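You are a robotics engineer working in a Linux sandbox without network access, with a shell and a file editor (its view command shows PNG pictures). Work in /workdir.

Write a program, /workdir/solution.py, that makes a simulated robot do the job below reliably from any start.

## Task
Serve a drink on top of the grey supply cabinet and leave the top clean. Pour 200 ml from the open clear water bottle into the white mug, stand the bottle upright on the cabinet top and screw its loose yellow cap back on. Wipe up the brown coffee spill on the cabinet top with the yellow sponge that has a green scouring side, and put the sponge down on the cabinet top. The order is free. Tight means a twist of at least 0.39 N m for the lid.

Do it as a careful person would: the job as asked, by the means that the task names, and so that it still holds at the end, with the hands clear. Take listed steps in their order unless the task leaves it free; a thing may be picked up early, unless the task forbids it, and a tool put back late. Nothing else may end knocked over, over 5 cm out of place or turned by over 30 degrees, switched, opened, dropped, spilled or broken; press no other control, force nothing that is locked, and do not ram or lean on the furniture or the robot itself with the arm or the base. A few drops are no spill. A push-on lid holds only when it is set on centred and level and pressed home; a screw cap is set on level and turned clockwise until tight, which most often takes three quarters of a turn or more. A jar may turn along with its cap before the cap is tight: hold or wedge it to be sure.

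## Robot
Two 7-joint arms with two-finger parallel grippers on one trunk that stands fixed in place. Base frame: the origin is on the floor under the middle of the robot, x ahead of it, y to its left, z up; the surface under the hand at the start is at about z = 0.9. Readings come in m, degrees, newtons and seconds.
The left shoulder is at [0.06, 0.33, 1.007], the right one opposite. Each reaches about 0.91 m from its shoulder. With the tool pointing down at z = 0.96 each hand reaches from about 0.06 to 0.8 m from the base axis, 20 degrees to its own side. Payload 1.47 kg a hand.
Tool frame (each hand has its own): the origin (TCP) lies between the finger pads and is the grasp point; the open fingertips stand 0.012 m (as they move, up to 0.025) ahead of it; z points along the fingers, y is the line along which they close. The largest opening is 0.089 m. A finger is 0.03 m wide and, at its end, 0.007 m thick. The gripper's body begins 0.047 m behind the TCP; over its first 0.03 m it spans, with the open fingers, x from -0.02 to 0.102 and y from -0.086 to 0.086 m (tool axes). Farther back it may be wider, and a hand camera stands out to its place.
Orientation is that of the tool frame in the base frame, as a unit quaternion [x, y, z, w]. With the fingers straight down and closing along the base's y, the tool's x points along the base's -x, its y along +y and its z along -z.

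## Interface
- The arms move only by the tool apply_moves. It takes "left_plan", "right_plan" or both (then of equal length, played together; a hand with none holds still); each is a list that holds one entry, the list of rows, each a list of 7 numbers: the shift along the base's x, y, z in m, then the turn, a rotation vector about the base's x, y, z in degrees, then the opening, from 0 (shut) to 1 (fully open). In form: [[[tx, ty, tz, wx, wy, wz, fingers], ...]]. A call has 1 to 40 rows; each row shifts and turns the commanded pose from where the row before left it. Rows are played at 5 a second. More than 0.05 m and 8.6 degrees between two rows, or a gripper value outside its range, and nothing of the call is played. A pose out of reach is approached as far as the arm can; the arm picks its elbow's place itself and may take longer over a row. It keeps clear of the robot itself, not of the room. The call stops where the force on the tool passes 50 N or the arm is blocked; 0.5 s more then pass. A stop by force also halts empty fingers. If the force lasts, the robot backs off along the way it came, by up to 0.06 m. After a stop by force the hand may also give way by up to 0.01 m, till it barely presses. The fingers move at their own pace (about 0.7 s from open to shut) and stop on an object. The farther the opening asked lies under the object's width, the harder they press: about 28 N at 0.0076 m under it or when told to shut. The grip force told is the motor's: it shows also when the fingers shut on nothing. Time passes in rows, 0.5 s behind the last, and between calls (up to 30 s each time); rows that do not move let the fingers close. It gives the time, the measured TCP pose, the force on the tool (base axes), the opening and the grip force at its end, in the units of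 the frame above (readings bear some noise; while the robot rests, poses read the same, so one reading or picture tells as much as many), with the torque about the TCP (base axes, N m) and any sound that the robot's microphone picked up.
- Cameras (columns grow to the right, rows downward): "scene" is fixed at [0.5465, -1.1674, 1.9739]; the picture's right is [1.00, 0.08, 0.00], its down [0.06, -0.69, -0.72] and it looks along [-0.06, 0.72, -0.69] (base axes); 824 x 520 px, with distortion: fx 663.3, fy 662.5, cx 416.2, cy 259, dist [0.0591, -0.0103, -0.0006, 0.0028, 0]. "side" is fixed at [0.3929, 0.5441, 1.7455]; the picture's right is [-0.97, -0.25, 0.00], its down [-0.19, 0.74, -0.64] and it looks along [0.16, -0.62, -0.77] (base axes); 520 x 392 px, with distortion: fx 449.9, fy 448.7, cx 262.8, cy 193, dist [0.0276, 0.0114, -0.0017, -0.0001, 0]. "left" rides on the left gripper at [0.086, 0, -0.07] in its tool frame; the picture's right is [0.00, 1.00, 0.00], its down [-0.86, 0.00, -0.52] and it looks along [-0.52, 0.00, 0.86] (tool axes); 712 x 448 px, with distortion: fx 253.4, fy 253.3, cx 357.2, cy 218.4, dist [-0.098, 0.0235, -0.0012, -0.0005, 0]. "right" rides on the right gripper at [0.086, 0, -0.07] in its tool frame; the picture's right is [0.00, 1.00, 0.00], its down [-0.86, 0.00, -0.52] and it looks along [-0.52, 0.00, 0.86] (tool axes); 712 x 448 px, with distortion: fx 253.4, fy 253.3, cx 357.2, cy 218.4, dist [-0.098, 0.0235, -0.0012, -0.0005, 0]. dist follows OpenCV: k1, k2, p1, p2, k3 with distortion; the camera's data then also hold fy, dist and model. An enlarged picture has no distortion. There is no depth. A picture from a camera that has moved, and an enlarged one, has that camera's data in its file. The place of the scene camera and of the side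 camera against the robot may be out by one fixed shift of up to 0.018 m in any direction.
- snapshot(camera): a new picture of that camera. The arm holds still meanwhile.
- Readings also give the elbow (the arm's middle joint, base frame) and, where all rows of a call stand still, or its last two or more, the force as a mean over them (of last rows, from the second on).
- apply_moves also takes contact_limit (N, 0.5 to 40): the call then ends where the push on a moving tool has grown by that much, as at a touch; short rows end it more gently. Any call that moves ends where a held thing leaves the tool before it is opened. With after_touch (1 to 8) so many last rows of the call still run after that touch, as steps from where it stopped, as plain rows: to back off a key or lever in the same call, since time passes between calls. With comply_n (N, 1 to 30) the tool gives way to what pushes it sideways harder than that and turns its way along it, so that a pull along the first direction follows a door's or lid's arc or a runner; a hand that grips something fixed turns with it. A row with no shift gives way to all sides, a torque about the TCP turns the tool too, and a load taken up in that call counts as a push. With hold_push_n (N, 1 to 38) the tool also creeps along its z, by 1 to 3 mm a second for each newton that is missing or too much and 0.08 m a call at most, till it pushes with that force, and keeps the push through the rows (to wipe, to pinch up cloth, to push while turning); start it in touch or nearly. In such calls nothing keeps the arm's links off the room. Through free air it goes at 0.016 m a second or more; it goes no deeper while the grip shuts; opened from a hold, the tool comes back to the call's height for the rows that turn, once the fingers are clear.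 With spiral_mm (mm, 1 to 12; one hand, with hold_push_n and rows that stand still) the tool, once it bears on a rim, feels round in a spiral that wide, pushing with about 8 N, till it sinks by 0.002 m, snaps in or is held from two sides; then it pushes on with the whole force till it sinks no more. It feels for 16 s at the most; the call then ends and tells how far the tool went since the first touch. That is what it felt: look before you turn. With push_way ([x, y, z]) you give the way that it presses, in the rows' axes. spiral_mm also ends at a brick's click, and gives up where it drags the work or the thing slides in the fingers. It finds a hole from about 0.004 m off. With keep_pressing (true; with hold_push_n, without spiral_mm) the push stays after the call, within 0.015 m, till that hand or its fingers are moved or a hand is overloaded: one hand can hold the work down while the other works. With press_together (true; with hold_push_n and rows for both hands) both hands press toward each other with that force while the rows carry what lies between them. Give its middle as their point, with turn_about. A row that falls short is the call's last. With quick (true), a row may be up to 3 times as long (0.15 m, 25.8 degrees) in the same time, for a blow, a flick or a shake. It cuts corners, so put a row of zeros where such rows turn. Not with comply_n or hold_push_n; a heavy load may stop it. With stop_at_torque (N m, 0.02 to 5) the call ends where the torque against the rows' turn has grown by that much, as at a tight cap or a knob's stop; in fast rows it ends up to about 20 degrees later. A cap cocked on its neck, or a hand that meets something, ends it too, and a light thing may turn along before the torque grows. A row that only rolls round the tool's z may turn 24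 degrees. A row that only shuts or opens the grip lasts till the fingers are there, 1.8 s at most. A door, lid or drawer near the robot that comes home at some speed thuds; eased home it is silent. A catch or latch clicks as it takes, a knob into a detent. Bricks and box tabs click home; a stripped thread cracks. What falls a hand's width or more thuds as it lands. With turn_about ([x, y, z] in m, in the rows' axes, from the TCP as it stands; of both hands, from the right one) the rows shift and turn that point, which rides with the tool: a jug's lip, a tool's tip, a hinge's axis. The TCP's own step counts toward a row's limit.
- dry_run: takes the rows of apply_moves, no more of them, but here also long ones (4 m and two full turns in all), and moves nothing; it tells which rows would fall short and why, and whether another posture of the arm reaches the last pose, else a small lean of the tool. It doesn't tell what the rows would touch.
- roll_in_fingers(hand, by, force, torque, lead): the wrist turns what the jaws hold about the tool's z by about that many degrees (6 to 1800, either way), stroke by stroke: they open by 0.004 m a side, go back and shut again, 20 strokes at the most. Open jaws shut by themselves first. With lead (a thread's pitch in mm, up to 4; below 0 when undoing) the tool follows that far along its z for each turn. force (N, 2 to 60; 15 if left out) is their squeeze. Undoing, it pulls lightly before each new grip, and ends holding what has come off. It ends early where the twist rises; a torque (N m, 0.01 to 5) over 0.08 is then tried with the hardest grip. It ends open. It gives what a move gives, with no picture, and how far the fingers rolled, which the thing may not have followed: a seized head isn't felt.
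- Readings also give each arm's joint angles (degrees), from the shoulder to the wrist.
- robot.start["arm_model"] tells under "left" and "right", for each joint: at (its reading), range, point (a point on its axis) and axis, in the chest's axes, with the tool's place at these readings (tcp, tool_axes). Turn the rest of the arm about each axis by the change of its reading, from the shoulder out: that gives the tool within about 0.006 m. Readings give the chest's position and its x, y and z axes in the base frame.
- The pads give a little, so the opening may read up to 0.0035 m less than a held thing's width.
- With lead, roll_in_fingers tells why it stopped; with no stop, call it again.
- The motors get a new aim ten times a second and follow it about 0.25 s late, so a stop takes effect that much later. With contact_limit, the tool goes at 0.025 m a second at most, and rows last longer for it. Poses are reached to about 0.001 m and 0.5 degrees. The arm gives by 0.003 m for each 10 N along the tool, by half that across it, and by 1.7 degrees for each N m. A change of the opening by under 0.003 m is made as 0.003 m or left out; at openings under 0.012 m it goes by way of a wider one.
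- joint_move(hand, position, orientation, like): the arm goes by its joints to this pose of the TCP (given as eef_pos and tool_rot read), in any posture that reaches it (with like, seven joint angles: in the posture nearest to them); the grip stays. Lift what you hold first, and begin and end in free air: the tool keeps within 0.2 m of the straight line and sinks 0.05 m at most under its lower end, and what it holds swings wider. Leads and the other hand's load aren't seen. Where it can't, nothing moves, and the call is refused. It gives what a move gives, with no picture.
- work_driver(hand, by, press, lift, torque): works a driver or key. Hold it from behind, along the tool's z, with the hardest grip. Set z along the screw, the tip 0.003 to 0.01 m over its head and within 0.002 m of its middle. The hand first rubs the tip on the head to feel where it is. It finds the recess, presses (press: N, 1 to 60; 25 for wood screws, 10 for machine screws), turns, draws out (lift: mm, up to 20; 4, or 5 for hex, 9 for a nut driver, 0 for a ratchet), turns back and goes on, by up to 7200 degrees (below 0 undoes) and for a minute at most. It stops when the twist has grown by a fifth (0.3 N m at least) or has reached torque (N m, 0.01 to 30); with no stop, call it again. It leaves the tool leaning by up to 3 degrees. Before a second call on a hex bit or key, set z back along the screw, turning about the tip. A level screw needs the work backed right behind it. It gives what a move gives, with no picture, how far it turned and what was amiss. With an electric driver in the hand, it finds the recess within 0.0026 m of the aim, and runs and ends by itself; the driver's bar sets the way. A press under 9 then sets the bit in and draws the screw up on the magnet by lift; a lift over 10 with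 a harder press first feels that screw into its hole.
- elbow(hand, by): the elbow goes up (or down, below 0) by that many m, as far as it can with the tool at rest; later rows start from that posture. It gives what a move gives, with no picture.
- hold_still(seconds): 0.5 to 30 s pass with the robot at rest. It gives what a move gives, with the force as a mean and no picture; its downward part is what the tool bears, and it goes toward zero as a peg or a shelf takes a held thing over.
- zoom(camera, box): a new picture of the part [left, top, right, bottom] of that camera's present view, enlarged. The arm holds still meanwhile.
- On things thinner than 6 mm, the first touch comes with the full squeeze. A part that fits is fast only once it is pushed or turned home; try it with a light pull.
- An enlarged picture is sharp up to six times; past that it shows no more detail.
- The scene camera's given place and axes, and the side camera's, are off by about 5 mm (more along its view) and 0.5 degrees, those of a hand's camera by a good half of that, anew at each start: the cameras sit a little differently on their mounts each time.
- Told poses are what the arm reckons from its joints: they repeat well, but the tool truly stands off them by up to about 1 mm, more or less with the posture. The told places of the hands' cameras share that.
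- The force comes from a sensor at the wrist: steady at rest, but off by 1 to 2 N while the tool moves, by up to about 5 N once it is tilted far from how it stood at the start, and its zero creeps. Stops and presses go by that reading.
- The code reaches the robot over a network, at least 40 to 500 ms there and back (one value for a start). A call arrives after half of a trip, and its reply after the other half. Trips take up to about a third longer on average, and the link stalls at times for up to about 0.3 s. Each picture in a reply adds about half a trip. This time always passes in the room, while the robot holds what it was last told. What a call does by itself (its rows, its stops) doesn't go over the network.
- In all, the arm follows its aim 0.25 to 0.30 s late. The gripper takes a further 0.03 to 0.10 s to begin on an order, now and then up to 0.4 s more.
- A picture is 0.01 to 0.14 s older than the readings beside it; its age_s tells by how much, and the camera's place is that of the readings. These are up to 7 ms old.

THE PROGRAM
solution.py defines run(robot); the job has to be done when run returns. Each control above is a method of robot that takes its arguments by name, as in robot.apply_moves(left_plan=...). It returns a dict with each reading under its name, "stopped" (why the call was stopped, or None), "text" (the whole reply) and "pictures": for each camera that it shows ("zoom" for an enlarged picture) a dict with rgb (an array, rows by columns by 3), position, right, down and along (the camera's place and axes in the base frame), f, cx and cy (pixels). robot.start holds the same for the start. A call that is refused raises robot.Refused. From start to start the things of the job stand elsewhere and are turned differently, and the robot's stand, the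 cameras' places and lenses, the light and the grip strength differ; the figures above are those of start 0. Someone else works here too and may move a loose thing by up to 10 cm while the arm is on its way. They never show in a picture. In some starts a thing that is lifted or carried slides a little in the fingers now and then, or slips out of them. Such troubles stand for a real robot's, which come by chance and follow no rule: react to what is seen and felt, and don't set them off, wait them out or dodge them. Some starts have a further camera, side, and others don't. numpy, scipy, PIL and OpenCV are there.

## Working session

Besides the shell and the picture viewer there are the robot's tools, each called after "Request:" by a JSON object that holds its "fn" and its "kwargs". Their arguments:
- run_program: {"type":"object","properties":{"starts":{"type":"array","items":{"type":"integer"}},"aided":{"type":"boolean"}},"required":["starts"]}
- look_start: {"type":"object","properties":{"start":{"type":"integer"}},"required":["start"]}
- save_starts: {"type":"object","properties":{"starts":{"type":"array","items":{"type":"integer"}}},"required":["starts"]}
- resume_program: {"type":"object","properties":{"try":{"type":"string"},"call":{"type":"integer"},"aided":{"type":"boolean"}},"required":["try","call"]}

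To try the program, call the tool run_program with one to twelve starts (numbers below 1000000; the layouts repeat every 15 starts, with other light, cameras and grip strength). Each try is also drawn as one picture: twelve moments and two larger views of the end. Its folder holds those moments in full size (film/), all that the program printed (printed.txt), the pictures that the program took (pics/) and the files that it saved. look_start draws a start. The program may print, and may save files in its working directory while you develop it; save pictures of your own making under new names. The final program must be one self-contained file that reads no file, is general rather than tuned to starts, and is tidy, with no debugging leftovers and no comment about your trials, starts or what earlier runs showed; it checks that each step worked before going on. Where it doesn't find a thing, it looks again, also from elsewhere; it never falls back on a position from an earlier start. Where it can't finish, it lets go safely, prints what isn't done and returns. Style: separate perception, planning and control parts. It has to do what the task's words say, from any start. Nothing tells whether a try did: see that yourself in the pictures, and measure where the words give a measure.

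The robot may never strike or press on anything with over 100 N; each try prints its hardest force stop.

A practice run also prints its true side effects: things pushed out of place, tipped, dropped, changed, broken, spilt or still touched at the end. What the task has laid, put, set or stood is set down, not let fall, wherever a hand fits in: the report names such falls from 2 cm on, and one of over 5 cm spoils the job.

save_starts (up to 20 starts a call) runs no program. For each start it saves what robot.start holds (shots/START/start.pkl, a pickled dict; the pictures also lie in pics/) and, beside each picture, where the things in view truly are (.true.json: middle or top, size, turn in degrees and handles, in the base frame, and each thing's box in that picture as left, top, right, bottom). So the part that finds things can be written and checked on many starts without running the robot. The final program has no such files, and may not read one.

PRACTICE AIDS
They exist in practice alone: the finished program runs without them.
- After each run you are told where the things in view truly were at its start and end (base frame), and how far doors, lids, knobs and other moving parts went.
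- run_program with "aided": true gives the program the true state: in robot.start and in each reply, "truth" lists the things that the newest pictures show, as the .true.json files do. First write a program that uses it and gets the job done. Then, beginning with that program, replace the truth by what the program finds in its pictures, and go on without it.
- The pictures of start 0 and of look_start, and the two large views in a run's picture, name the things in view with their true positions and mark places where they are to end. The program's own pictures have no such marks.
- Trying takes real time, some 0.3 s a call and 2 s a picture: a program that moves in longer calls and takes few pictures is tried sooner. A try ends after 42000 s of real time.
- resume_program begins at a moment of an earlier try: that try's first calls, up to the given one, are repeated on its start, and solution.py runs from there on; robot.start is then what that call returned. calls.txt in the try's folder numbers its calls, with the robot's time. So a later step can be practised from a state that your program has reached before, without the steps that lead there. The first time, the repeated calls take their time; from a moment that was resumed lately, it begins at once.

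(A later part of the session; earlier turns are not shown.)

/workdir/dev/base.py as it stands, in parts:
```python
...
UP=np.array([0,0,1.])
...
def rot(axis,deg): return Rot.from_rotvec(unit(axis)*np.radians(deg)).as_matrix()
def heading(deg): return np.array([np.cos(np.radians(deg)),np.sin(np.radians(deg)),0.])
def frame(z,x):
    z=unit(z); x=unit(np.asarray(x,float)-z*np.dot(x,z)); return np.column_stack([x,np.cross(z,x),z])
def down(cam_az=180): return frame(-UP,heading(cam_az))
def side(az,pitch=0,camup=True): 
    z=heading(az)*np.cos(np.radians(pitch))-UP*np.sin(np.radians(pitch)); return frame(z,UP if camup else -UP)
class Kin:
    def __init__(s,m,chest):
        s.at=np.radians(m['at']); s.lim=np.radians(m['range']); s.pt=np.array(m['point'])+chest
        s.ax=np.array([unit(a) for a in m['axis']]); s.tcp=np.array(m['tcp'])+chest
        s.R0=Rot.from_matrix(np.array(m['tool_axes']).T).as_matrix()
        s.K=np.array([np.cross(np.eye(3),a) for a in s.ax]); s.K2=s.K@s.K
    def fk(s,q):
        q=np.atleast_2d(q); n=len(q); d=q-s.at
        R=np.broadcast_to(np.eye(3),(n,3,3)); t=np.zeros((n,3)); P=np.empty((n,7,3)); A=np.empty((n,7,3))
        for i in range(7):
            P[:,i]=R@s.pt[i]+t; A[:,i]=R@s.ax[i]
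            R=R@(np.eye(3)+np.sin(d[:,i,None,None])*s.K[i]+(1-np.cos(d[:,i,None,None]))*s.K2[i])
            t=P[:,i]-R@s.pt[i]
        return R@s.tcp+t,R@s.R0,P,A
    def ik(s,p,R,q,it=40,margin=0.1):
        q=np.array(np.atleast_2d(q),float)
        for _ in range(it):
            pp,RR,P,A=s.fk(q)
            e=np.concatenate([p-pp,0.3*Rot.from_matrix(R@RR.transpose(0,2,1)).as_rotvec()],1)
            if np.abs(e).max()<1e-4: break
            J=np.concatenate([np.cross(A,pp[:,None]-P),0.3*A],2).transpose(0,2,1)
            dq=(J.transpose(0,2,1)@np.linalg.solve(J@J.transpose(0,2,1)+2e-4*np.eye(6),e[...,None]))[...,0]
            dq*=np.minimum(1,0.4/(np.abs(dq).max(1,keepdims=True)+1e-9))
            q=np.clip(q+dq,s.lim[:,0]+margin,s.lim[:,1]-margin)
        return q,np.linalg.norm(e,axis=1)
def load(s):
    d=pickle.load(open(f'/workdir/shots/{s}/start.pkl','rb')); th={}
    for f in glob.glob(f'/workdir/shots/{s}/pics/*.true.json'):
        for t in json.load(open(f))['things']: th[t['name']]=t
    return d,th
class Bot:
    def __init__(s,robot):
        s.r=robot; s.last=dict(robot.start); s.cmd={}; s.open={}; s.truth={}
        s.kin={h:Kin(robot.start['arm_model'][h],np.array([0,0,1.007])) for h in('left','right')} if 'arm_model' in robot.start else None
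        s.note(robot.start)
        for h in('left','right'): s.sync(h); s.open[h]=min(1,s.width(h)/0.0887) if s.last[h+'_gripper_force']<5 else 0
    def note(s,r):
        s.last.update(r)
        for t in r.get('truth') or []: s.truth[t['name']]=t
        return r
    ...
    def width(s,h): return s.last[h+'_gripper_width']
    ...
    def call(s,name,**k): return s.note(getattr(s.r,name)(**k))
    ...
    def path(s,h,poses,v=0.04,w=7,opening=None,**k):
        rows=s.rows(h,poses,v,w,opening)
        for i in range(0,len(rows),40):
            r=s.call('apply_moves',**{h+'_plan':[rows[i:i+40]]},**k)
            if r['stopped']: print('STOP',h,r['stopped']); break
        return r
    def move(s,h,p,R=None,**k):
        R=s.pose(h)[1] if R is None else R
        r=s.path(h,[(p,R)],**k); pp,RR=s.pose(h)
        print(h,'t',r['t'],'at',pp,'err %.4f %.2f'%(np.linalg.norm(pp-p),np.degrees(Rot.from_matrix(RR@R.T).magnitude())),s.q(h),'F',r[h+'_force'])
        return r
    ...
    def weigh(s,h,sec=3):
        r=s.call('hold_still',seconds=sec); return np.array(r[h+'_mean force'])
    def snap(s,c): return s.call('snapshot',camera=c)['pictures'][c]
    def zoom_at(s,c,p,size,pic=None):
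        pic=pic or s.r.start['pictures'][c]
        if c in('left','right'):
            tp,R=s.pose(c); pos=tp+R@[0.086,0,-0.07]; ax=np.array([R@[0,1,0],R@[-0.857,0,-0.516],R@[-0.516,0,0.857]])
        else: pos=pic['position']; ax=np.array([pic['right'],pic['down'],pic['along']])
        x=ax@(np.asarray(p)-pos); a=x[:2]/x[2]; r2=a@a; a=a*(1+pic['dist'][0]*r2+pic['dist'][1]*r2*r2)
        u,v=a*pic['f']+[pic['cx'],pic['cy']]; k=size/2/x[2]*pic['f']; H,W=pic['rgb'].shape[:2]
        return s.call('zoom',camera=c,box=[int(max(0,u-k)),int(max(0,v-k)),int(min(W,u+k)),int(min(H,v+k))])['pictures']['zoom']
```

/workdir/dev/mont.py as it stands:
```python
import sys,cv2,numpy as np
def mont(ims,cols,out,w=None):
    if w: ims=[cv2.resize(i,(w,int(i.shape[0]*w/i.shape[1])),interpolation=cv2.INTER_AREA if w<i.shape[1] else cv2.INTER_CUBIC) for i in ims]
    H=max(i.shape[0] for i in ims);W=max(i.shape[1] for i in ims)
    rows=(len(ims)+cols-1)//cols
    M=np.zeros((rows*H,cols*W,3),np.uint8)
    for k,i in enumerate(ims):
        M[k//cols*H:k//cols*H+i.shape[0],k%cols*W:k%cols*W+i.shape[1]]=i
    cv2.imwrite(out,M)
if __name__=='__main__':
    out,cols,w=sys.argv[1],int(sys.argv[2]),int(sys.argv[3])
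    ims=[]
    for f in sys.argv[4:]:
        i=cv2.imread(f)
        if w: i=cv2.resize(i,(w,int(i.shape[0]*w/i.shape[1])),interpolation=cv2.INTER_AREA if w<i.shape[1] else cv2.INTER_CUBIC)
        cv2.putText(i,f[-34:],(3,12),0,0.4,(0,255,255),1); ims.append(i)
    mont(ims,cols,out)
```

View /workdir/view/a.png

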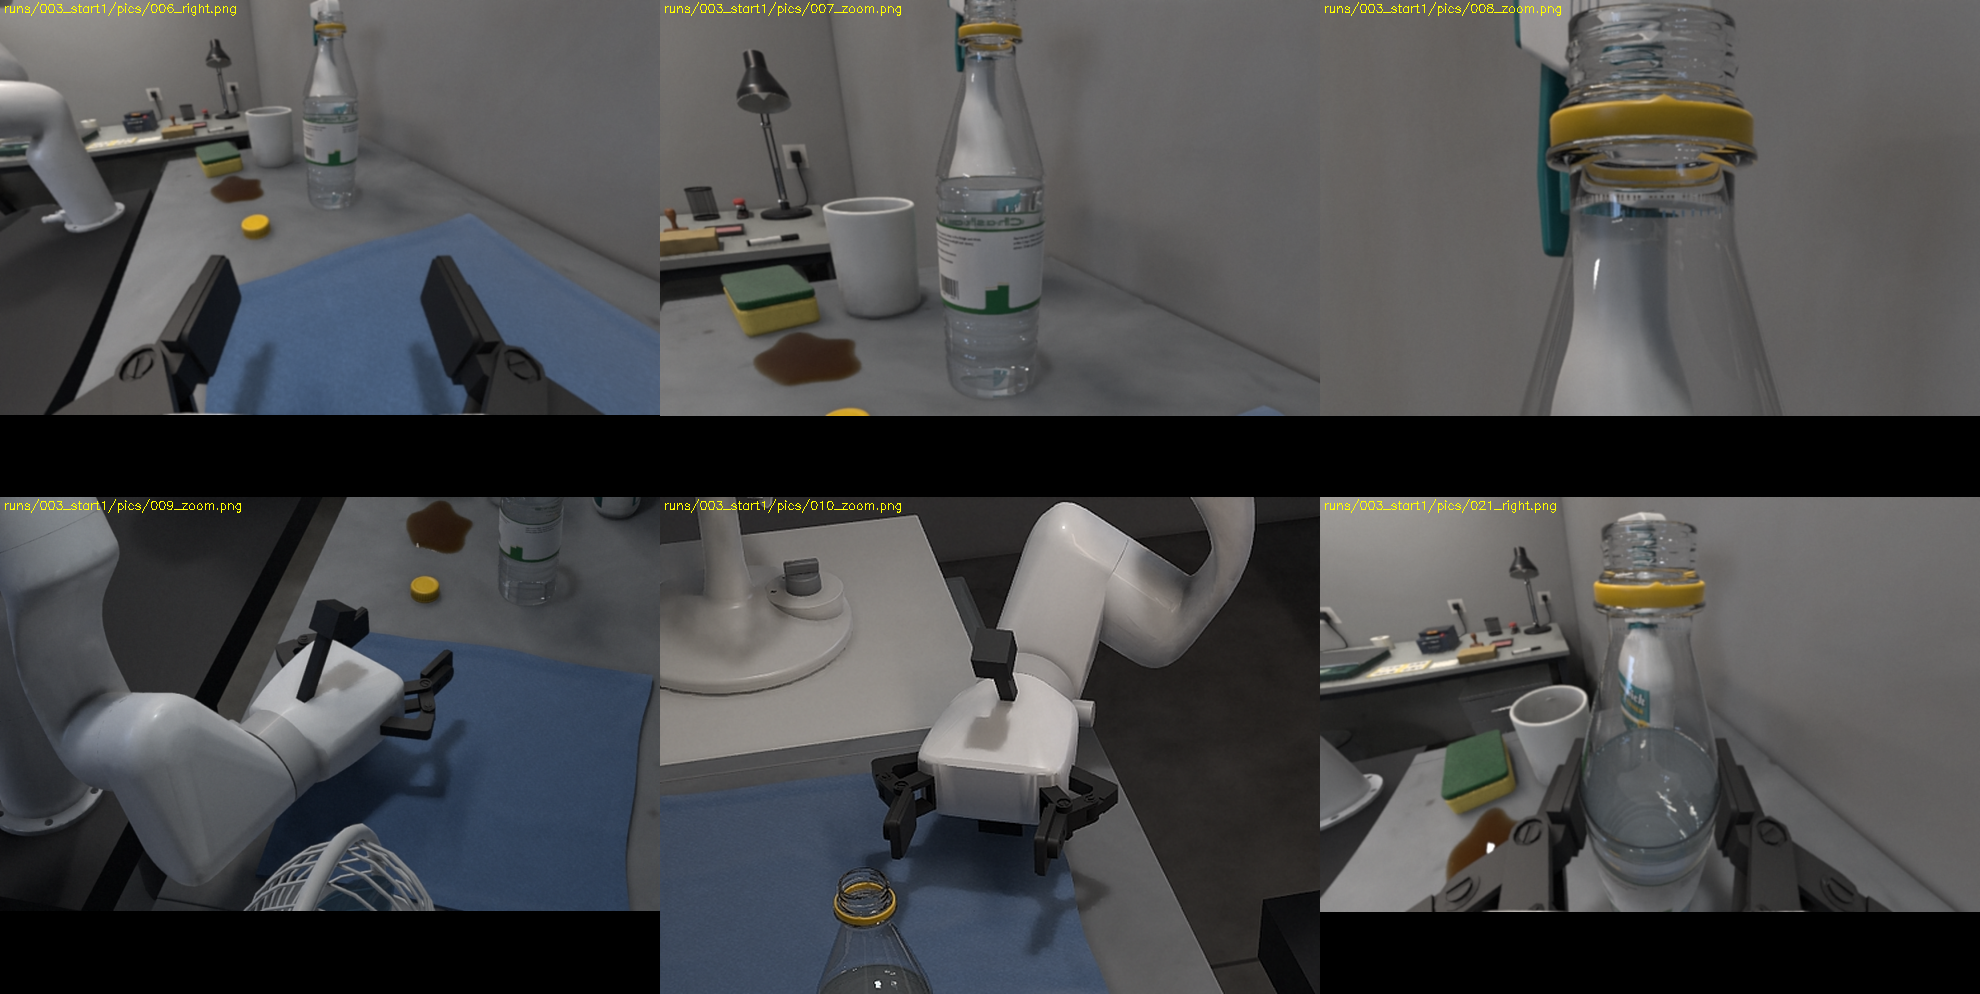

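```bash
cd /workdir; cat > solution.py <<'E'
import sys; sys.path.insert(0,'/workdir/dev')
from base import *
np.set_printoptions(precision=4,suppress=True,linewidth=200)
def run(robot):
    b=Bot(robot)
    if 'right_eef_pos' not in b.last: print('no pose')
E
python3 - <<'E'
import re
s=open('/workdir/dev/base.py').read()
s=s.replace("        s.note(robot.start)\n","        s.note(robot.start)\n        if 'right_eef_pos' not in s.last: s.call('hold_still',seconds=0.5)\n")
s=s.replace("pic=pic or s.r.start['pictures'][c]","pic=pic or s.r.start['pictures'].get(c) or load(s.seed)[0]['pictures'][c]")
open('/workdir/dev/base.py','w').write(s)
E
cat > solution.py <<'E'
import sys; sys.path.insert(0,'/workdir/dev')
from base import *
np.set_printoptions(precision=3,suppress=True,linewidth=200)
def run(robot):
    b=Bot(robot); b.seed=1
    M=np.array([0.501,0.105,0.995]); az=75; h=0.12
    lip=np.array([0.213-h,0,0.0125])
    def pose(t):
        R=side(az,t); up=np.interp(t,[0,30,45,60,75,85],[0.15,0.10,0.06,0.03,0.018,0.014]); back=np.interp(t,[0,30,45,60],[0.11,0.06,0.03,0.014])
        return M+UP*up-back*heading(az)-R@lip,R
    b.move('right',*pose(0))
    print(b.weigh('right',3))
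    b.path('right',[pose(t) for t in range(5,51,5)])
    for t in [50,56,60,63,66,69,72,74,76,78,80,82,84]:
        b.move('right',*pose(t),w=1)
        w1=b.weigh('right',2);w2=b.weigh('right',2)
        print('   tilt',t,w1,w2,b.last['right_ft_torque'],b.width('right'),b.truth['water bottle']['tilt'])
        if t in(50,72,80):
            b.snap('right'); b.zoom_at('scene',M,0.2)
    b.path('right',[pose(t) for t in range(80,49,-5)],w=3)
    print('back50',b.weigh('right',3),b.weigh('right',3))
    b.path('right',[pose(t) for t in range(45,-1,-5)])
    print('back0',b.weigh('right',3),b.weigh('right',3))
    b.snap('right'); b.zoom_at('side',M,0.2); b.zoom_at('scene',M,0.2); print(b.truth['water bottle'],b.truth['mug'])
E
```

```text
(no output)
```

Request:
{"fn": "resume_program", "kwargs": {"try": "003_start1", "call": 16, "aided": true}}

```text
start 1: the program ran to its end; ended at 141 s after 57 calls; force stops 0; side effects: water bottle is still touched; sponge was laid on the spill, not wiped over it; picture: runs/004_start1/film.png
truly, at the start (base frame, m): water bottle middle [0.537, -0.092, 1.006], turned 162.0 degrees; mug middle [0.501, 0.105, 0.947], turned 88.0 degrees; supply cabinet top top [0.523, -0.18, 0.9], turned -90.0 degrees; sponge middle [0.4, 0.11, 0.916]; spray bottle trigger middle [0.62, 0.147, 1.125], turned to -0.0 degrees (shut 0.0, open 20.0); spray bottle middle [0.62, 0.11, 1.035], turned -90.0 degrees; lid middle [0.43, -0.12, 0.906], turned 90.0 degrees
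truly, at the end (base frame, m): water bottle middle [0.469, -0.014, 1.038], turned 179.0 degrees; mug middle [0.504, 0.115, 0.947], turned 86.0 degrees; supply cabinet top top [0.523, -0.18, 0.9], turned -90.0 degrees; sponge middle [0.4, 0.11, 0.916]; lid middle [0.43, -0.12, 0.906], turned 90.0 degrees; spray bottle middle [0.62, 0.11, 1.035], turned -90.0 degrees; spray bottle trigger middle [0.62, 0.147, 1.125], turned to -0.0 degrees (shut 0.0, open 20.0); dust cloth middle [0.519, -0.349, 0.903], its own corners [[0.674, -0.508, 0.903], [0.677, -0.205, 0.903], [0.373, -0.197, 0.904], [0.371, -0.499, 0.904]], 100% lying open
truly, parts that move: spray bottle trigger turns from 0 (shut) to 20 (open) degrees: -0 at the start, -0 to -0 on the way, -0 at the end
  -5.9 124.7  32.5  38.8 -64. ] F [-0.7, -0.7, 1.4]
   tilt 60 [-0.85 -0.44  1.24] [-0.96 -0.23  0.71] [0.11, -0.01, 0.0] 0.0542 60
right t 58.7 at [0.475 0.007 0.991] err 0.0017 0.18 [ 39.5  -1.5  -5.5 122.3  26.4  41.2 -58.2] F [-0.2, 1.1, -4.4]
   tilt 63 [-0.09  1.13 -4.01] [-0.17  1.07 -4.03] [0.04, -0.07, -0.03] 0.0533 63
right t 65.0 at [0.474 0.005 0.994] err 0.0009 0.31 [ 39.4  -0.9  -5.2 120.   21.8  44.6 -54. ] F [-0.1, 0.8, -4.0]
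   tilt 66 [-0.14  0.91 -3.88] [-0.14  0.9  -3.89] [0.04, -0.04, -0.01] 0.0533 66
right t 71.3 at [0.474 0.003 0.996] err 0.0008 0.28 [ 39.4  -0.4  -5.  118.2  18.3  47.3 -51.4] F [0.2, 0.7, -3.9]
   tilt 69 [ 0.11  0.81 -3.94] [ 0.13  0.86 -3.99] [0.06, -0.03, -0.01] 0.0533 69
right t 77.9 at [0.473 0.003 0.999] err 0.0008 0.06 [ 39.6   0.7  -4.7 115.5  15.   50.8 -48.4] F [0.1, 0.6, -4.0]
   tilt 72 [ 0.12  0.69 -4.1 ] [ 0.12  0.73 -4.08] [0.07, -0.06, -0.01] 0.0533 72
right t 84.2 at [0.473 0.002 1.   ] err 0.0002 0.29 [ 39.6   1.5  -4.7 113.6  13.3  53.4 -46.9] F [0.0, 0.4, -4.1]
   tilt 74 [-0.17  0.61 -4.07] [-0.15  0.63 -4.04] [0.08, -0.07, -0.01] 0.0533 74
right t 90.5 at [0.473 0.002 1.002] err 0.0006 0.28 [ 39.9   2.5  -4.4 111.5  10.9  55.8 -45.1] F [-0.2, 0.5, -3.9]
   tilt 76 [-0.19  0.62 -4.02] [-0.14  0.6  -4.03] [0.07, -0.09, -0.01] 0.0533 76
right t 96.6 at [0.473 0.001 1.005] err 0.0006 0.33 [ 40.1   3.   -4.3 109.9   9.1  57.9 -43.6] F [0.1, 0.6, -4.0]
   tilt 78 [ 0.13  0.59 -3.97] [ 0.13  0.56 -4.02] [0.09, -0.02, 0.0] 0.0533 78
right t 102.9 at [0.472 0.001 1.007] err 0.0011 0.28 [ 40.4   4.   -4.1 107.9   7.4  60.5 -41.5] F [0.0, 0.6, -4.1]
   tilt 80 [-0.02  0.43 -3.96] [ 0.    0.38 -3.93] [0.12, -0.05, 0.0] 0.0533 80
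right t 109.5 at [0.474 0.001 1.01 ] err 0.0006 0.29 [ 40.5   5.4  -4.  105.1   6.   63.6 -40.9] F [0.2, 0.2, -4.0]
   tilt 82 [ 0.14  0.26 -3.81] [ 0.19  0.24 -3.64] [0.09, 0.01, 0.01] 0.0533 82
right t 115.6 at [0.473 0.001 1.013] err 0.0006 0.40 [ 40.8   6.   -3.8 103.6   4.6  65.4 -39.8] F [0.3, 0.3, -3.3]
   tilt 84 [ 0.34  0.26 -3.32] [ 0.38  0.26 -3.25] [0.09, 0.01, 0.01] 0.0533 83
back50 [0.53 2.67 1.91] [0.55 2.72 2.01]
back0 [-0.85  4.04 -3.68] [-0.85  4.07 -3.73]
{'name': 'water bottle', 'centre': [0.469, -0.014, 1.038], 'size': [0.064, 0.064, 0.213], 'yaw': 179.0, 'tilt': 7, 'foot_top_z': [0.927, 1.148]} {'name': 'mug', 'centre': [0.504, 0.115, 0.947], 'size': [0.116, 0.078, 0.095], 'yaw': 86.0, 'tilt': 0, 'foot_top_z': [0.9, 0.995], 'handles': [[0.507, 0.168, 0.955]]}
```

```bash
cd /workdir; head -12 runs/004_start1/printed.txt; python3 dev/mont.py view/a.png 3 600 $(ls runs/004_start1/pics/*.png | tail -n 9)
```

```text
right t 31.1 at [ 0.469 -0.014  1.053] err 0.0007 0.08 [  35.1   -6.8  -17.8  142.4  113.4   66.7 -141.5] F [-1.5, 4.3, -4.2]
[-1.25  4.13 -4.15]
right t 38.1 at [0.475 0.006 0.999] err 0.0045 0.20 [ 40.3  -5.   -7.6 128.7  48.4  34.6 -78.3] F [1.7, 5.5, 7.4]
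   tilt 50 [2.18 5.79 7.22] [2.16 5.79 7.19] [-0.39, -0.05, 0.01] 0.0549 51
right t 45.5 at [0.474 0.004 0.989] err 0.0031 0.46 [ 39.7  -3.7  -6.5 127.2  38.4  35.9 -68.9] F [-0.1, 3.1, 5.2]
   tilt 56 [-0.09  2.91  4.76] [-0.38  2.36  4.22] [-0.05, -0.02, -0.02] 0.0549 59
right t 52.2 at [0.473 0.007 0.986] err 0.0040 0.65 [ 39.6  -2.1  -5.9 124.7  32.5  38.8 -64. ] F [-0.7, -0.7, 1.4]
   tilt 60 [-0.85 -0.44  1.24] [-0.96 -0.23  0.71] [0.11, -0.01, 0.0] 0.0542 60
right t 58.7 at [0.475 0.007 0.991] err 0.0017 0.18 [ 39.5  -1.5  -5.5 122.3  26.4  41.2 -58.2] F [-0.2, 1.1, -4.4]
   tilt 63 [-0.09  1.13 -4.01] [-0.17  1.07 -4.03] [0.04, -0.07, -0.03] 0.0533 63
right t 65.0 at [0.474 0.005 0.994] err 0.0009 0.31 [ 39.4  -0.9  -5.2 120.   21.8  44.6 -54. ] F [-0.1, 0.8, -4.0]
   tilt 66 [-0.14  0.91 -3.88] [-0.14  0.9  -3.89] [0.04, -0.04, -0.01] 0.0533 66
```

View /workdir/view/a.png

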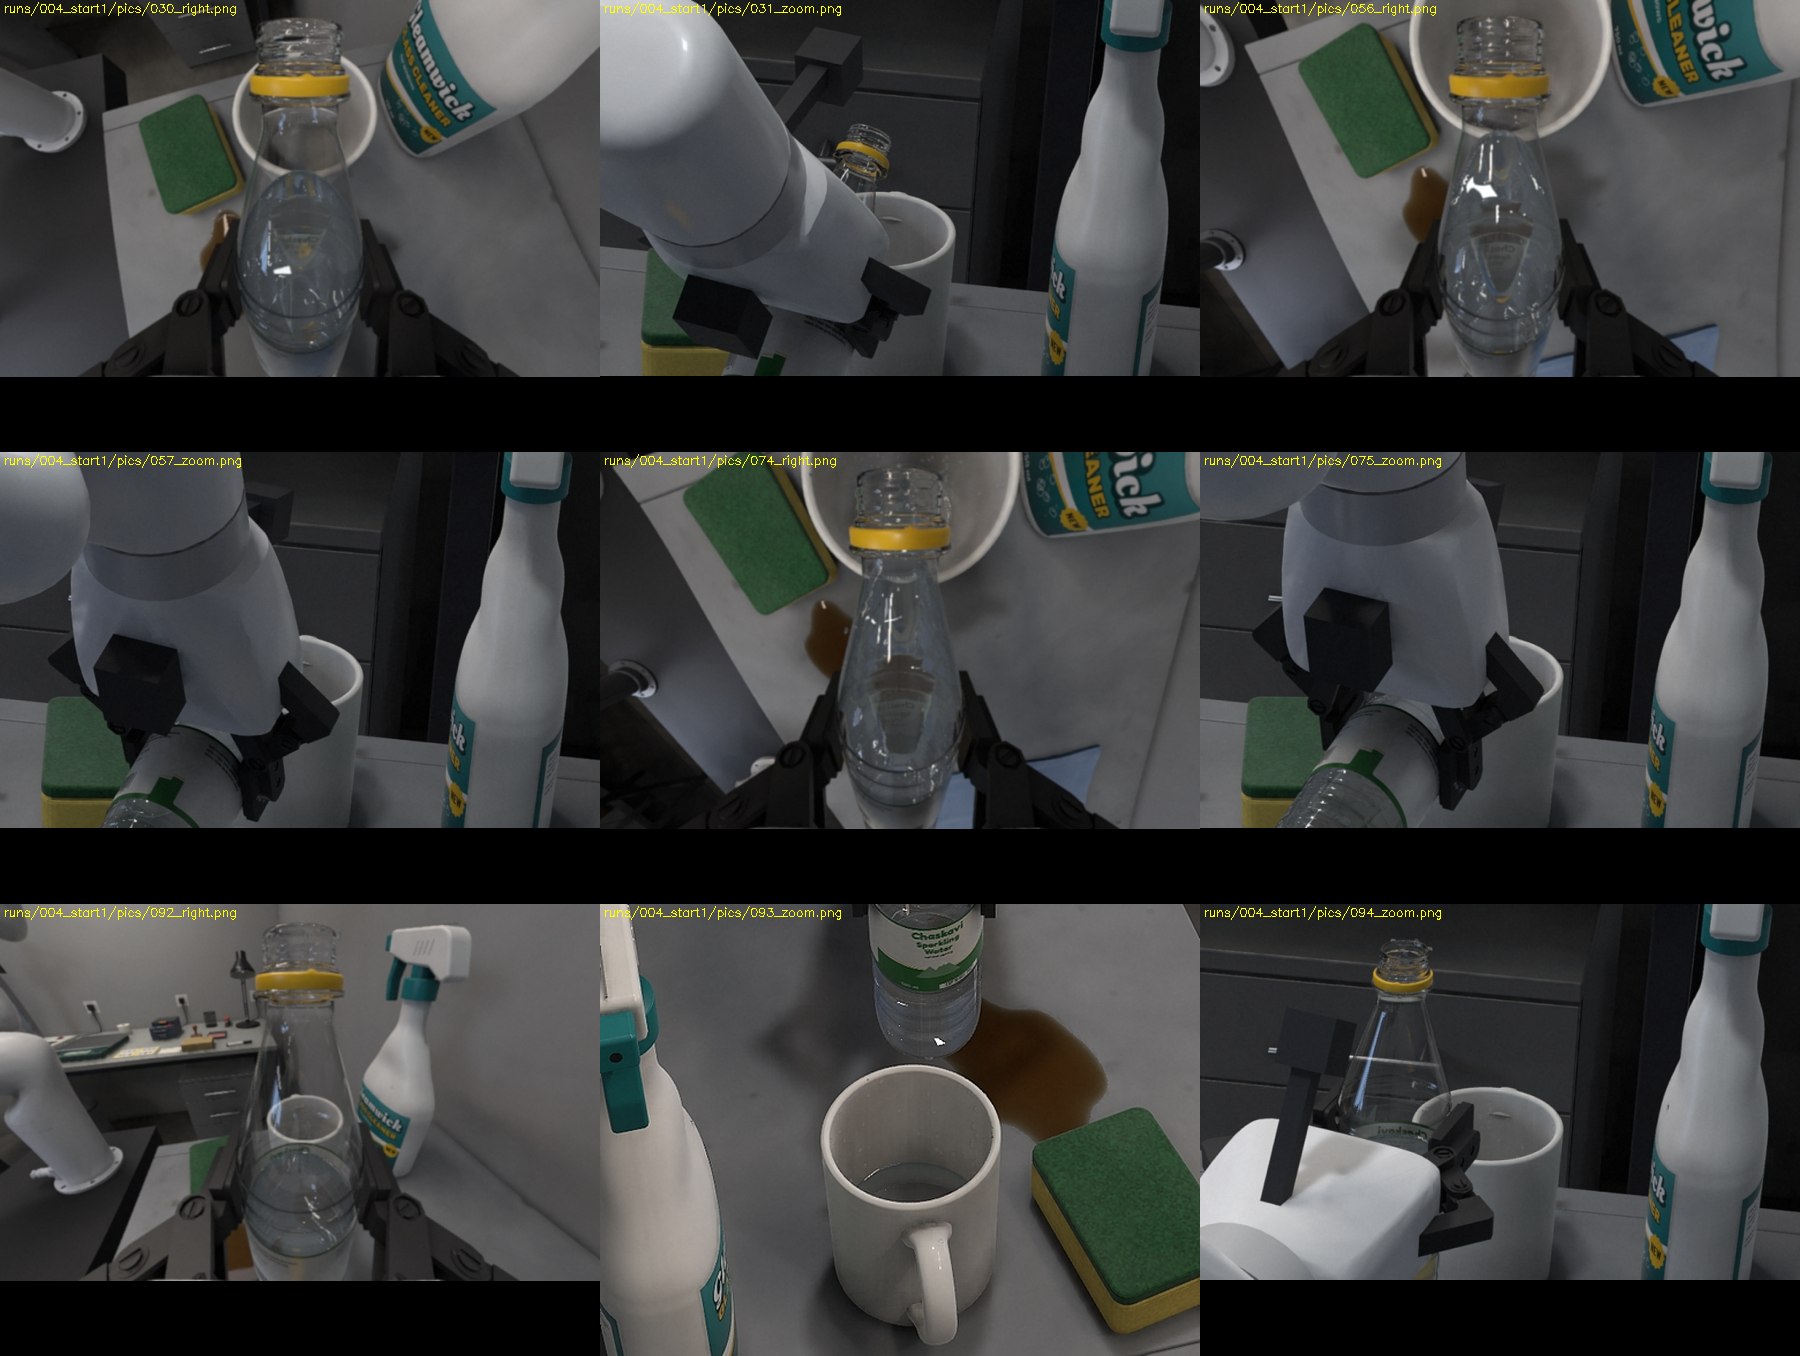

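```bash
cd /workdir; cat >> dev/base.py <<'E'
def loadpic(png):
    d=json.load(open(png[:-4]+'.json')); d={k:(np.array(v) if isinstance(v,list) else v) for k,v in d.items()}
    d['rgb']=cv2.imread(png)[:,:,::-1].copy(); return d
def proj(pic,P):
    ax=np.array([pic['right'],pic['down'],pic['along']]); x=(np.atleast_2d(P)-pic['position'])@ax.T; a=x[:,:2]/x[:,2:]
    if 'dist' in pic:
        k1,k2,p1,p2,k3=pic['dist']; r2=(a*a).sum(1); u,v=a.T; g=1+k1*r2+k2*r2*r2
        a=np.c_[u*g+2*p1*u*v+p2*(r2+2*u*u),v*g+p1*(r2+2*v*v)+2*p2*u*v]
    return a*[pic['f'],pic.get('fy',pic['f'])]+[pic['cx'],pic['cy']]
E
cat > dev/e2.py <<'E'
from base import *
from mont import mont
ims=[]
for f,z0,c in [('003_start1/pics/007_zoom',0.9,(0.537,-0.092)),('003_start1/pics/008_zoom',0.9,(0.537,-0.092)),('003_start1/pics/021_right',0.9195,(0.538,-0.090))]:
    p=loadpic(f'/workdir/runs/{f}.png'); S=2; im=cv2.resize(p['rgb'][:,:,::-1],None,fx=S,fy=S,interpolation=cv2.INTER_CUBIC)
    a=np.linspace(0,2*np.pi,41)
    for z,r in [(0,.03),(.06,.032),(.10,.032),(.135,.032),(.187,.0135),(.193,.016),(.199,.016),(.213,.0135)]:
        for u in proj(p,np.c_[c[0]+r*np.cos(a),c[1]+r*np.sin(a),z0+z+0*a]): cv2.circle(im,tuple(((u+.5)*S-.5).round().astype(int)),1,(0,0,255),-1)
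    ims.append(im[:,450:1000])
mont(ims,3,'/workdir/view/a.png')
E
cd dev; python3 e2.py; cd ..
cat > solution.py <<'E'
import sys; sys.path.insert(0,'/workdir/dev')
from base import *
np.set_printoptions(precision=3,suppress=True,linewidth=200)
PZ=np.array([0,.135,.187,.191,.199,.2,.213]);PR=np.array([.032,.032,.0135,.0165,.0165,.0135,.0135])
def run(robot):
    b=Bot(robot); b.seed=1
    M=np.array([0.501,0.105,0.995]); az=75; h=0.12
    lip=np.array([0.213-h,0,0.0125])
    def pose(t):
        R=side(az,t); back=np.interp(t,[0,50],[0.08,0.010]); z=np.linspace(0,.213,100); r=np.interp(z,PZ,PR)
        rel=(np.c_[z-h,0*z,r]-lip)@R.T; s=rel@heading(az)-back
        up=max(0.945-0.995-rel[:,2].min(),(0.012-rel[s>-0.05,2]).max() if (s>-0.05).any() else 0)
        return M+UP*up-back*heading(az)-R@lip,R
    def W(n=''):
        w=b.weigh('right',4); print('   ',n,b.last['t'],w,b.last['right_ft_torque'],b.width('right'),b.truth['water bottle']['tilt']); return w
    b.move('right',*pose(0))
    b.path('right',[pose(t) for t in range(5,61,5)])
    for i in range(6):
        W('ref'); b.path('right',[pose(t) for t in (65,70,65,60)],w=3)
    for i in range(3): W('ref still')
    for T in [84,87,90,92]:
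        b.path('right',[pose(t) for t in np.arange(65,T-5,3)],w=3)
        b.path('right',[pose(t) for t in np.arange(T-5,T+.1,1)],w=0.5)
        for i in range(6):
            w=b.weigh('right',1); print('tilt',T,b.last['t'],w)
            if i==0: b.zoom_at('side',M,0.2)
        w=b.weigh('right',10); print('tilt',T,b.last['t'],w)
        b.path('right',[pose(t) for t in np.linspace(T-3,60,8)],w=4)
        for i in range(3):
            W('ref'); b.path('right',[pose(t) for t in (65,60)],w=3)
    b.path('right',[pose(t) for t in range(55,-1,-5)])
    W('upright')
    b.snap('right'); b.zoom_at('side',M,0.2); print(b.truth['water bottle'],b.truth['mug'])
E
```

```text
(no output)
```

Request:
{"fn": "resume_program", "kwargs": {"try": "003_start1", "call": 16, "aided": true}}

```text
start 1: the program ran to its end; ended at 367 s after 99 calls; force stops 0; side effects: water bottle tipped; spilled 10 ml or g; water bottle is still touched; duster is still touched; sponge was laid on the spill, not wiped over it; something was spilt; picture: runs/005_start1/film.png
truly, at the start (base frame, m): water bottle middle [0.537, -0.092, 1.006], turned 162.0 degrees; mug middle [0.501, 0.105, 0.947], turned 88.0 degrees; supply cabinet top top [0.523, -0.18, 0.9], turned -90.0 degrees; sponge middle [0.4, 0.11, 0.916]; spray bottle trigger middle [0.62, 0.147, 1.125], turned to -0.0 degrees (shut 0.0, open 20.0); spray bottle middle [0.62, 0.11, 1.035], turned -90.0 degrees; lid middle [0.43, -0.12, 0.906], turned 90.0 degrees
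truly, at the end (base frame, m): water bottle middle [0.468, -0.002, 1.043], turned 174.0 degrees; mug middle [0.497, 0.076, 0.947], turned 98.0 degrees; supply cabinet top top [0.523, -0.18, 0.9], turned -90.0 degrees; sponge middle [0.4, 0.11, 0.916]; lid middle [0.43, -0.12, 0.906], turned 90.0 degrees; spray bottle middle [0.647, 0.134, 1.035], turned -83.0 degrees; spray bottle trigger middle [0.642, 0.171, 1.125], turned to -0.0 degrees (shut 0.0, open 20.0); dust cloth middle [0.519, -0.351, 0.903], its own corners [[0.677, -0.507, 0.903], [0.674, -0.204, 0.903], [0.37, -0.203, 0.904], [0.373, -0.504, 0.904]], 100% lying open
truly, parts that move: spray bottle trigger turns from 0 (shut) to 20 (open) degrees: -0 at the start, -0 to -0 on the way, -0 at the end
-3.22] [0.03, -0.01, -0.01] 0.0549 60
    ref 128.4 [ 0.19  1.34 -3.31] [0.0, -0.01, -0.02] 0.0549 60
    ref 134.5 [ 0.39  1.1  -3.37] [0.05, 0.01, 0.01] 0.0549 60
tilt 87 143.2 [ 0.46  0.12 -3.01]
tilt 87 144.9 [ 0.48  0.11 -2.92]
tilt 87 146.4 [ 0.49  0.1  -2.88]
tilt 87 148.0 [ 0.51  0.07 -2.82]
tilt 87 149.6 [ 0.5   0.09 -2.77]
tilt 87 151.1 [ 0.49  0.1  -2.77]
tilt 87 161.7 [ 0.46  0.1  -2.68]
    ref 168.4 [ 0.18  1.13 -2.94] [0.06, -0.02, -0.01] 0.0549 60
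    ref 175.3 [ 0.24  1.26 -2.79] [0.0, 0.01, -0.01] 0.0549 60
    ref 181.2 [ 0.1   1.16 -3.05] [0.05, -0.03, -0.02] 0.0549 60
tilt 90 190.1 [ 0.24  0.04 -2.24]
tilt 90 191.7 [ 0.19  0.03 -2.11]
tilt 90 193.3 [ 0.18  0.02 -2.  ]
tilt 90 194.8 [ 0.21  0.01 -1.95]
tilt 90 196.4 [ 0.24  0.02 -1.91]
tilt 90 198.0 [ 0.26  0.04 -1.94]
tilt 90 208.5 [ 0.24  0.06 -1.9 ]
    ref 215.4 [ 0.06  1.1  -2.32] [0.04, -0.02, -0.02] 0.0549 60
    ref 221.3 [-0.01  1.09 -2.41] [0.01, -0.04, -0.04] 0.0549 60
    ref 227.3 [ 0.03  0.98 -2.56] [0.03, -0.02, -0.02] 0.0549 60
tilt 92 313.1 [0.42 1.89 6.2 ]
tilt 92 314.8 [0.45 1.86 6.1 ]
tilt 92 316.4 [0.45 1.83 6.1 ]
tilt 92 317.9 [0.44 1.84 6.08]
tilt 92 319.5 [0.41 1.83 6.12]
tilt 92 321.0 [0.39 1.8  6.11]
tilt 92 331.6 [0.25 1.77 6.03]
STOP right stopped in row 17 (right hand): the arm was blocked (forearm on something outside); the commanded pose is now the measured one
    ref 348.5 [ 0.23  0.47 -1.79] [0.05, -0.02, 0.0] 0.0515 62
STOP right stopped in row 3 (right hand): the arm was blocked (forearm on something outside); the commanded pose is now the measured one
    ref 354.3 [ 0.2   0.59 -1.77] [0.05, 0.02, 0.01] 0.0515 61
STOP right stopped in row 3 (right hand): the arm was blocked (forearm on something outside); the commanded pose is now the measured one
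    ref 360.1 [ 0.31  0.56 -1.74] [0.06, 0.02, 0.0] 0.0515 60
STOP right stopped in row 3 (right hand): the arm was blocked (forearm on something outside); the commanded pose is now the measured one
STOP right stopped in row 2 (right hand): the arm was blocked (forearm on something outside); the commanded pose is now the measured one
    upright 366.9 [ 0.16  0.57 -1.73] [0.05, -0.02, 0.0] 0.0515 58
{'name': 'water bottle', 'centre': [0.468, -0.002, 1.043], 'size': [0.064, 0.064, 0.213], 'yaw': 174.0, 'tilt': 58, 'foot_top_z': [0.954, 1.132]} {'name': 'mug', 'centre': [0.497, 0.076, 0.947], 'size': [0.116, 0.078, 0.095], 'yaw': 98.0, 'tilt': 0, 'foot_top_z': [0.9, 0.995], 'handles': [[0.49, 0.129, 0.955]]}
```

View /workdir/view/a.png

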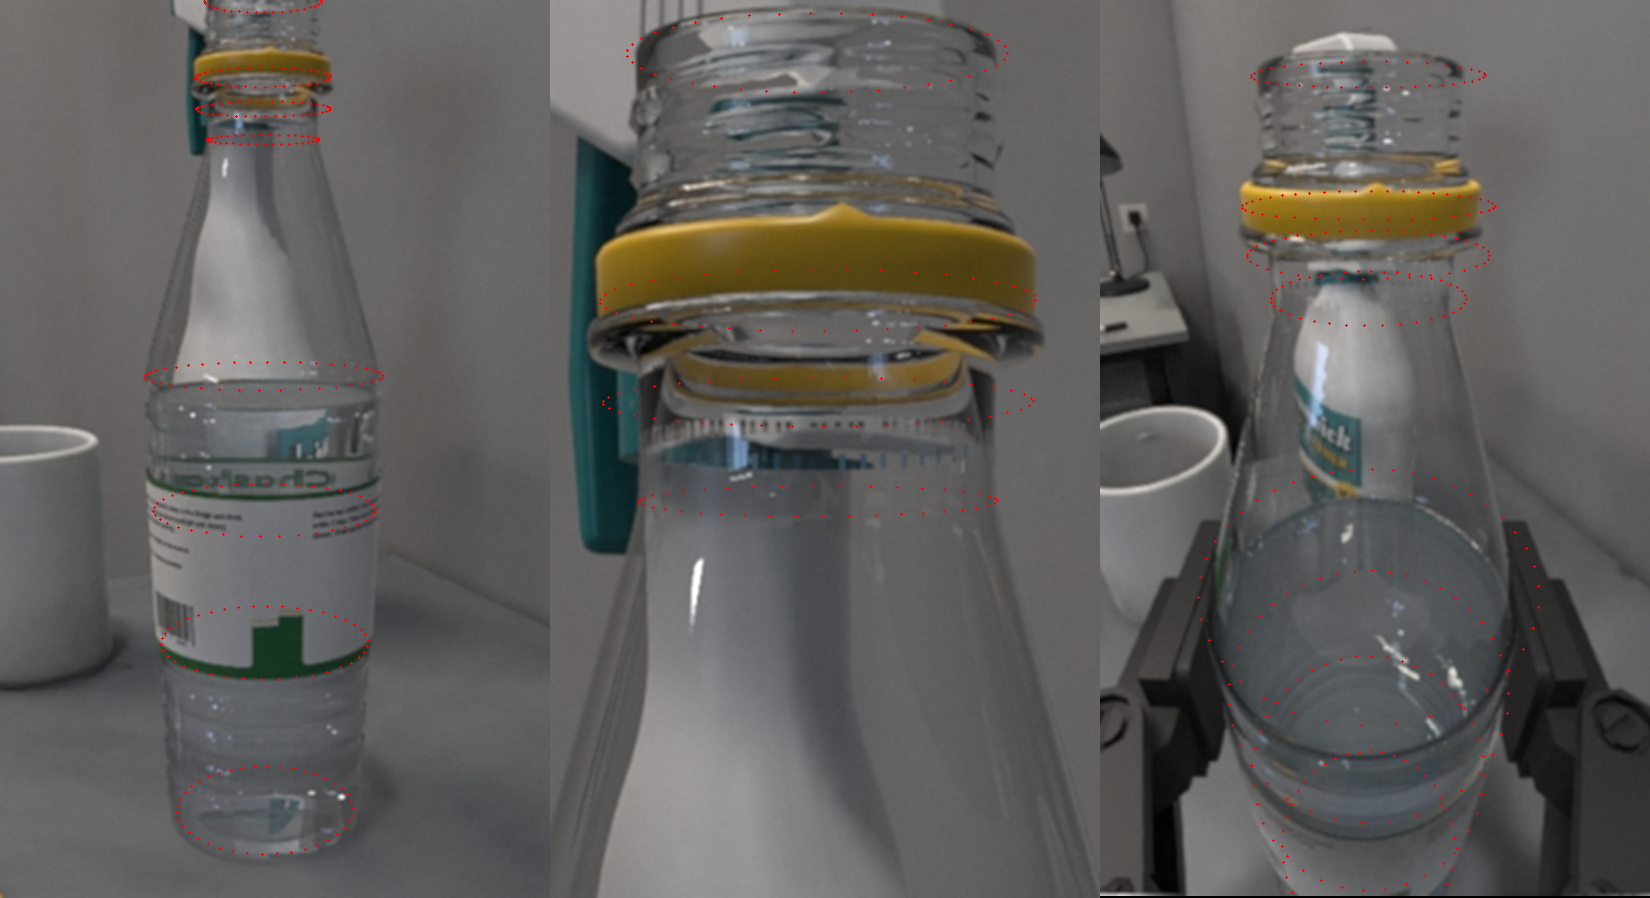

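```bash
cd /workdir; head -24 runs/005_start1/printed.txt; sed -n 72,92p runs/005_start1/calls.txt | tr '\n' ';'; ls runs/005_start1/film; python3 dev/mont.py view/a.png 3 560 $(ls runs/005_start1/film/*.png | sed -n '3p;5p;7p;9p;10p;12p')
```

```text
right t 31.3 at [0.477 0.015 1.065] err 0.0004 0.24 [  37.1   -5.1  -15.3  138.6  116.6   63.5 -140.5] F [-1.2, 3.4, -4.3]
    ref 39.0 [ 0.06  1.18 -3.87] [0.01, -0.03, -0.01] 0.0549 60
    ref 45.8 [-0.14  1.21 -4.03] [0.01, -0.06, -0.03] 0.0549 60
    ref 52.5 [-0.06  1.26 -4.05] [0.02, -0.03, -0.01] 0.0549 60
    ref 59.3 [-0.02  1.19 -4.02] [0.01, -0.04, -0.03] 0.0549 60
    ref 66.0 [-0.29  1.05 -4.06] [0.06, -0.1, -0.05] 0.0549 60
    ref 73.6 [-0.19  1.15 -4.06] [-0.01, -0.05, -0.03] 0.0549 60
    ref still 80.3 [-0.18  1.19 -4.23] [0.03, -0.08, -0.04] 0.0549 60
    ref still 84.9 [-0.22  1.22 -4.23] [0.03, -0.08, -0.04] 0.0549 60
    ref still 89.5 [-0.21  1.2  -4.22] [0.02, -0.06, -0.04] 0.0549 60
tilt 84 97.2 [ 0.08  0.11 -3.31]
tilt 84 98.9 [ 0.11  0.14 -3.18]
tilt 84 100.5 [ 0.12  0.11 -3.11]
tilt 84 102.0 [ 0.1   0.1  -3.12]
tilt 84 103.6 [ 0.12  0.07 -3.08]
tilt 84 105.1 [ 0.13  0.05 -3.07]
tilt 84 115.7 [ 0.18 -0.01 -3.01]
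    ref 122.4 [ 0.2   1.08 -3.22] [0.03, -0.01, -0.01] 0.0549 60
    ref 128.4 [ 0.19  1.34 -3.31] [0.0, -0.01, -0.02] 0.0549 60
    ref 134.5 [ 0.39  1.1  -3.37] [0.05, 0.01, 0.01] 0.0549 60
tilt 87 143.2 [ 0.46  0.12 -3.01]
tilt 87 144.9 [ 0.48  0.11 -2.92]
tilt 87 146.4 [ 0.49  0.1  -2.88]
tilt 87 148.0 [ 0.51  0.07 -2.82]
72 191.7 s hold_still;73 193.3 s hold_still;74 194.8 s hold_still;75 196.4 s hold_still;76 198.0 s hold_still;77 208.5 s hold_still;78 210.8 s apply_moves;79 215.4 s hold_still;80 216.8 s apply_moves;81 221.3 s hold_still;82 222.7 s apply_moves;83 227.3 s hold_still;84 228.8 s apply_moves;85 231.2 s apply_moves;86 239.8 s apply_moves;87 248.4 s apply_moves;88 257.0 s apply_moves;89 265.6 s apply_moves;90 274.2 s apply_moves;91 282.8 s apply_moves;92 291.4 s apply_moves;00_24s.png
01_46s.png
02_59s.png
03_80s.png
04_102s.png
05_130s.png
06_146s.png
07_181s.png
08_221s.png
09_274s.png
10_309s.png
11_367s.png
```

View /workdir/view/a.png

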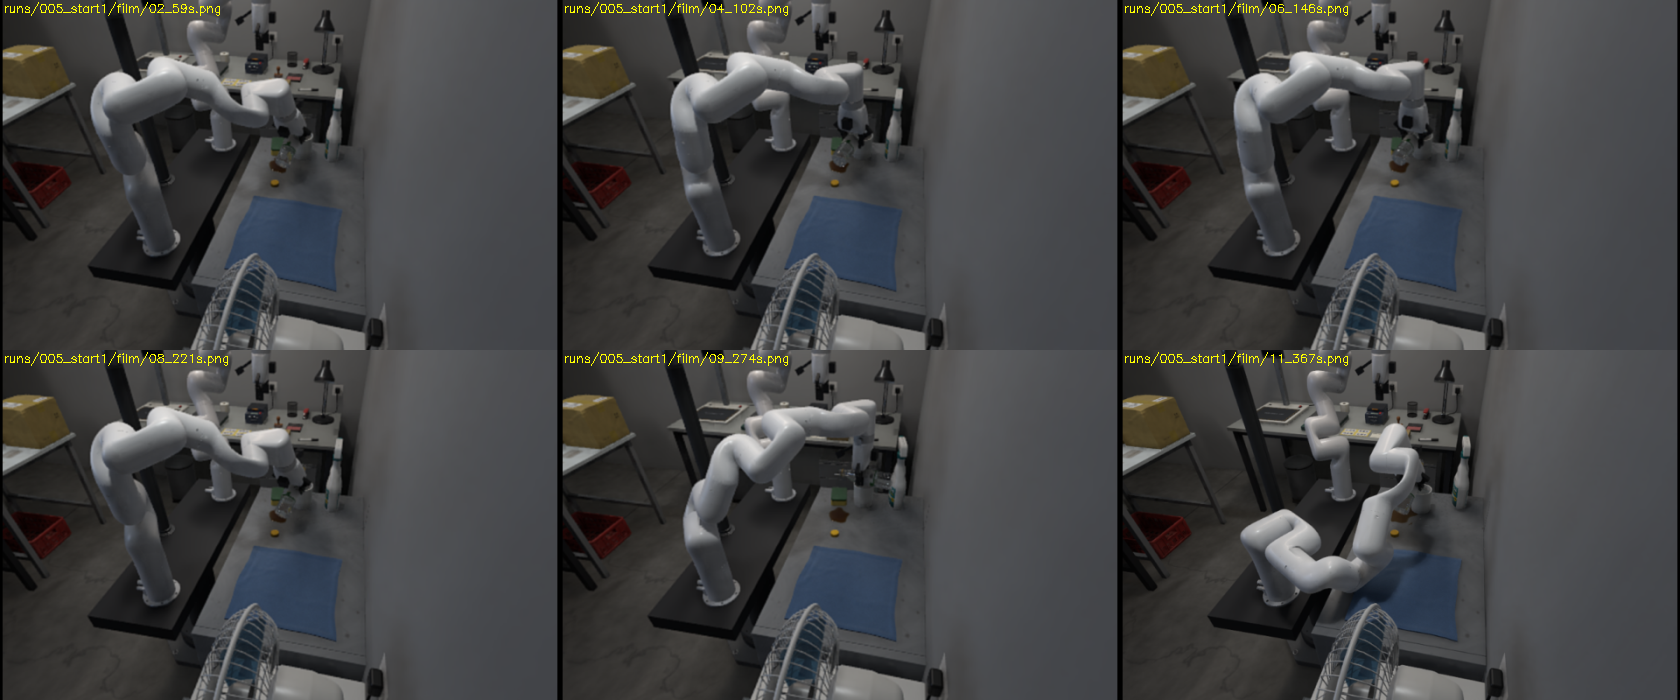

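```bash
cd /workdir; python3 - <<'E'
s=open('/workdir/dev/base.py').read()
i=s.index('def side(');j=s.index('class Kin')
s=s[:i]+"def side(az,pitch=0): return rot(heading(az+90),pitch)@frame(heading(az),UP)\n"+s[j:]
open('/workdir/dev/base.py','w').write(s)
E
cat > solution.py <<'E'
import sys; sys.path.insert(0,'/workdir/dev')
from base import *
np.set_printoptions(precision=3,suppress=True,linewidth=200)
def run(robot):
    b=Bot(robot); b.seed=1
    p,R=b.pose('right'); p=p+UP*0.02; b.move('right',p,R); out={}
    for name,d,a in [('still',0,0),('2mm',0.002,0),('1cm',0.01,0),('4cm',0.04,0),('rot5',0,5),('4cm',0.04,0),('still2',0,0)]:
        v=[]
        for i in range(20):
            if d or a: b.path('right',[(p+UP*d,rot(R[:,1],a)@R),(p,R)])
            w=b.weigh('right',1 if d or a else 5); v.append([b.last['t'],*w,*b.last['left_mean force']])
        v=np.array(v); out[name+str(len(out))]=v
        print(name,v[0,0],v[-1,0],'mean',v[:,1:].mean(0),'sd',v[:,1:].std(0)); print('   ',v[:,3].round(2))
    pickle.dump(out,open('noise.pkl','wb'))
E
```

```text
(no output)
```

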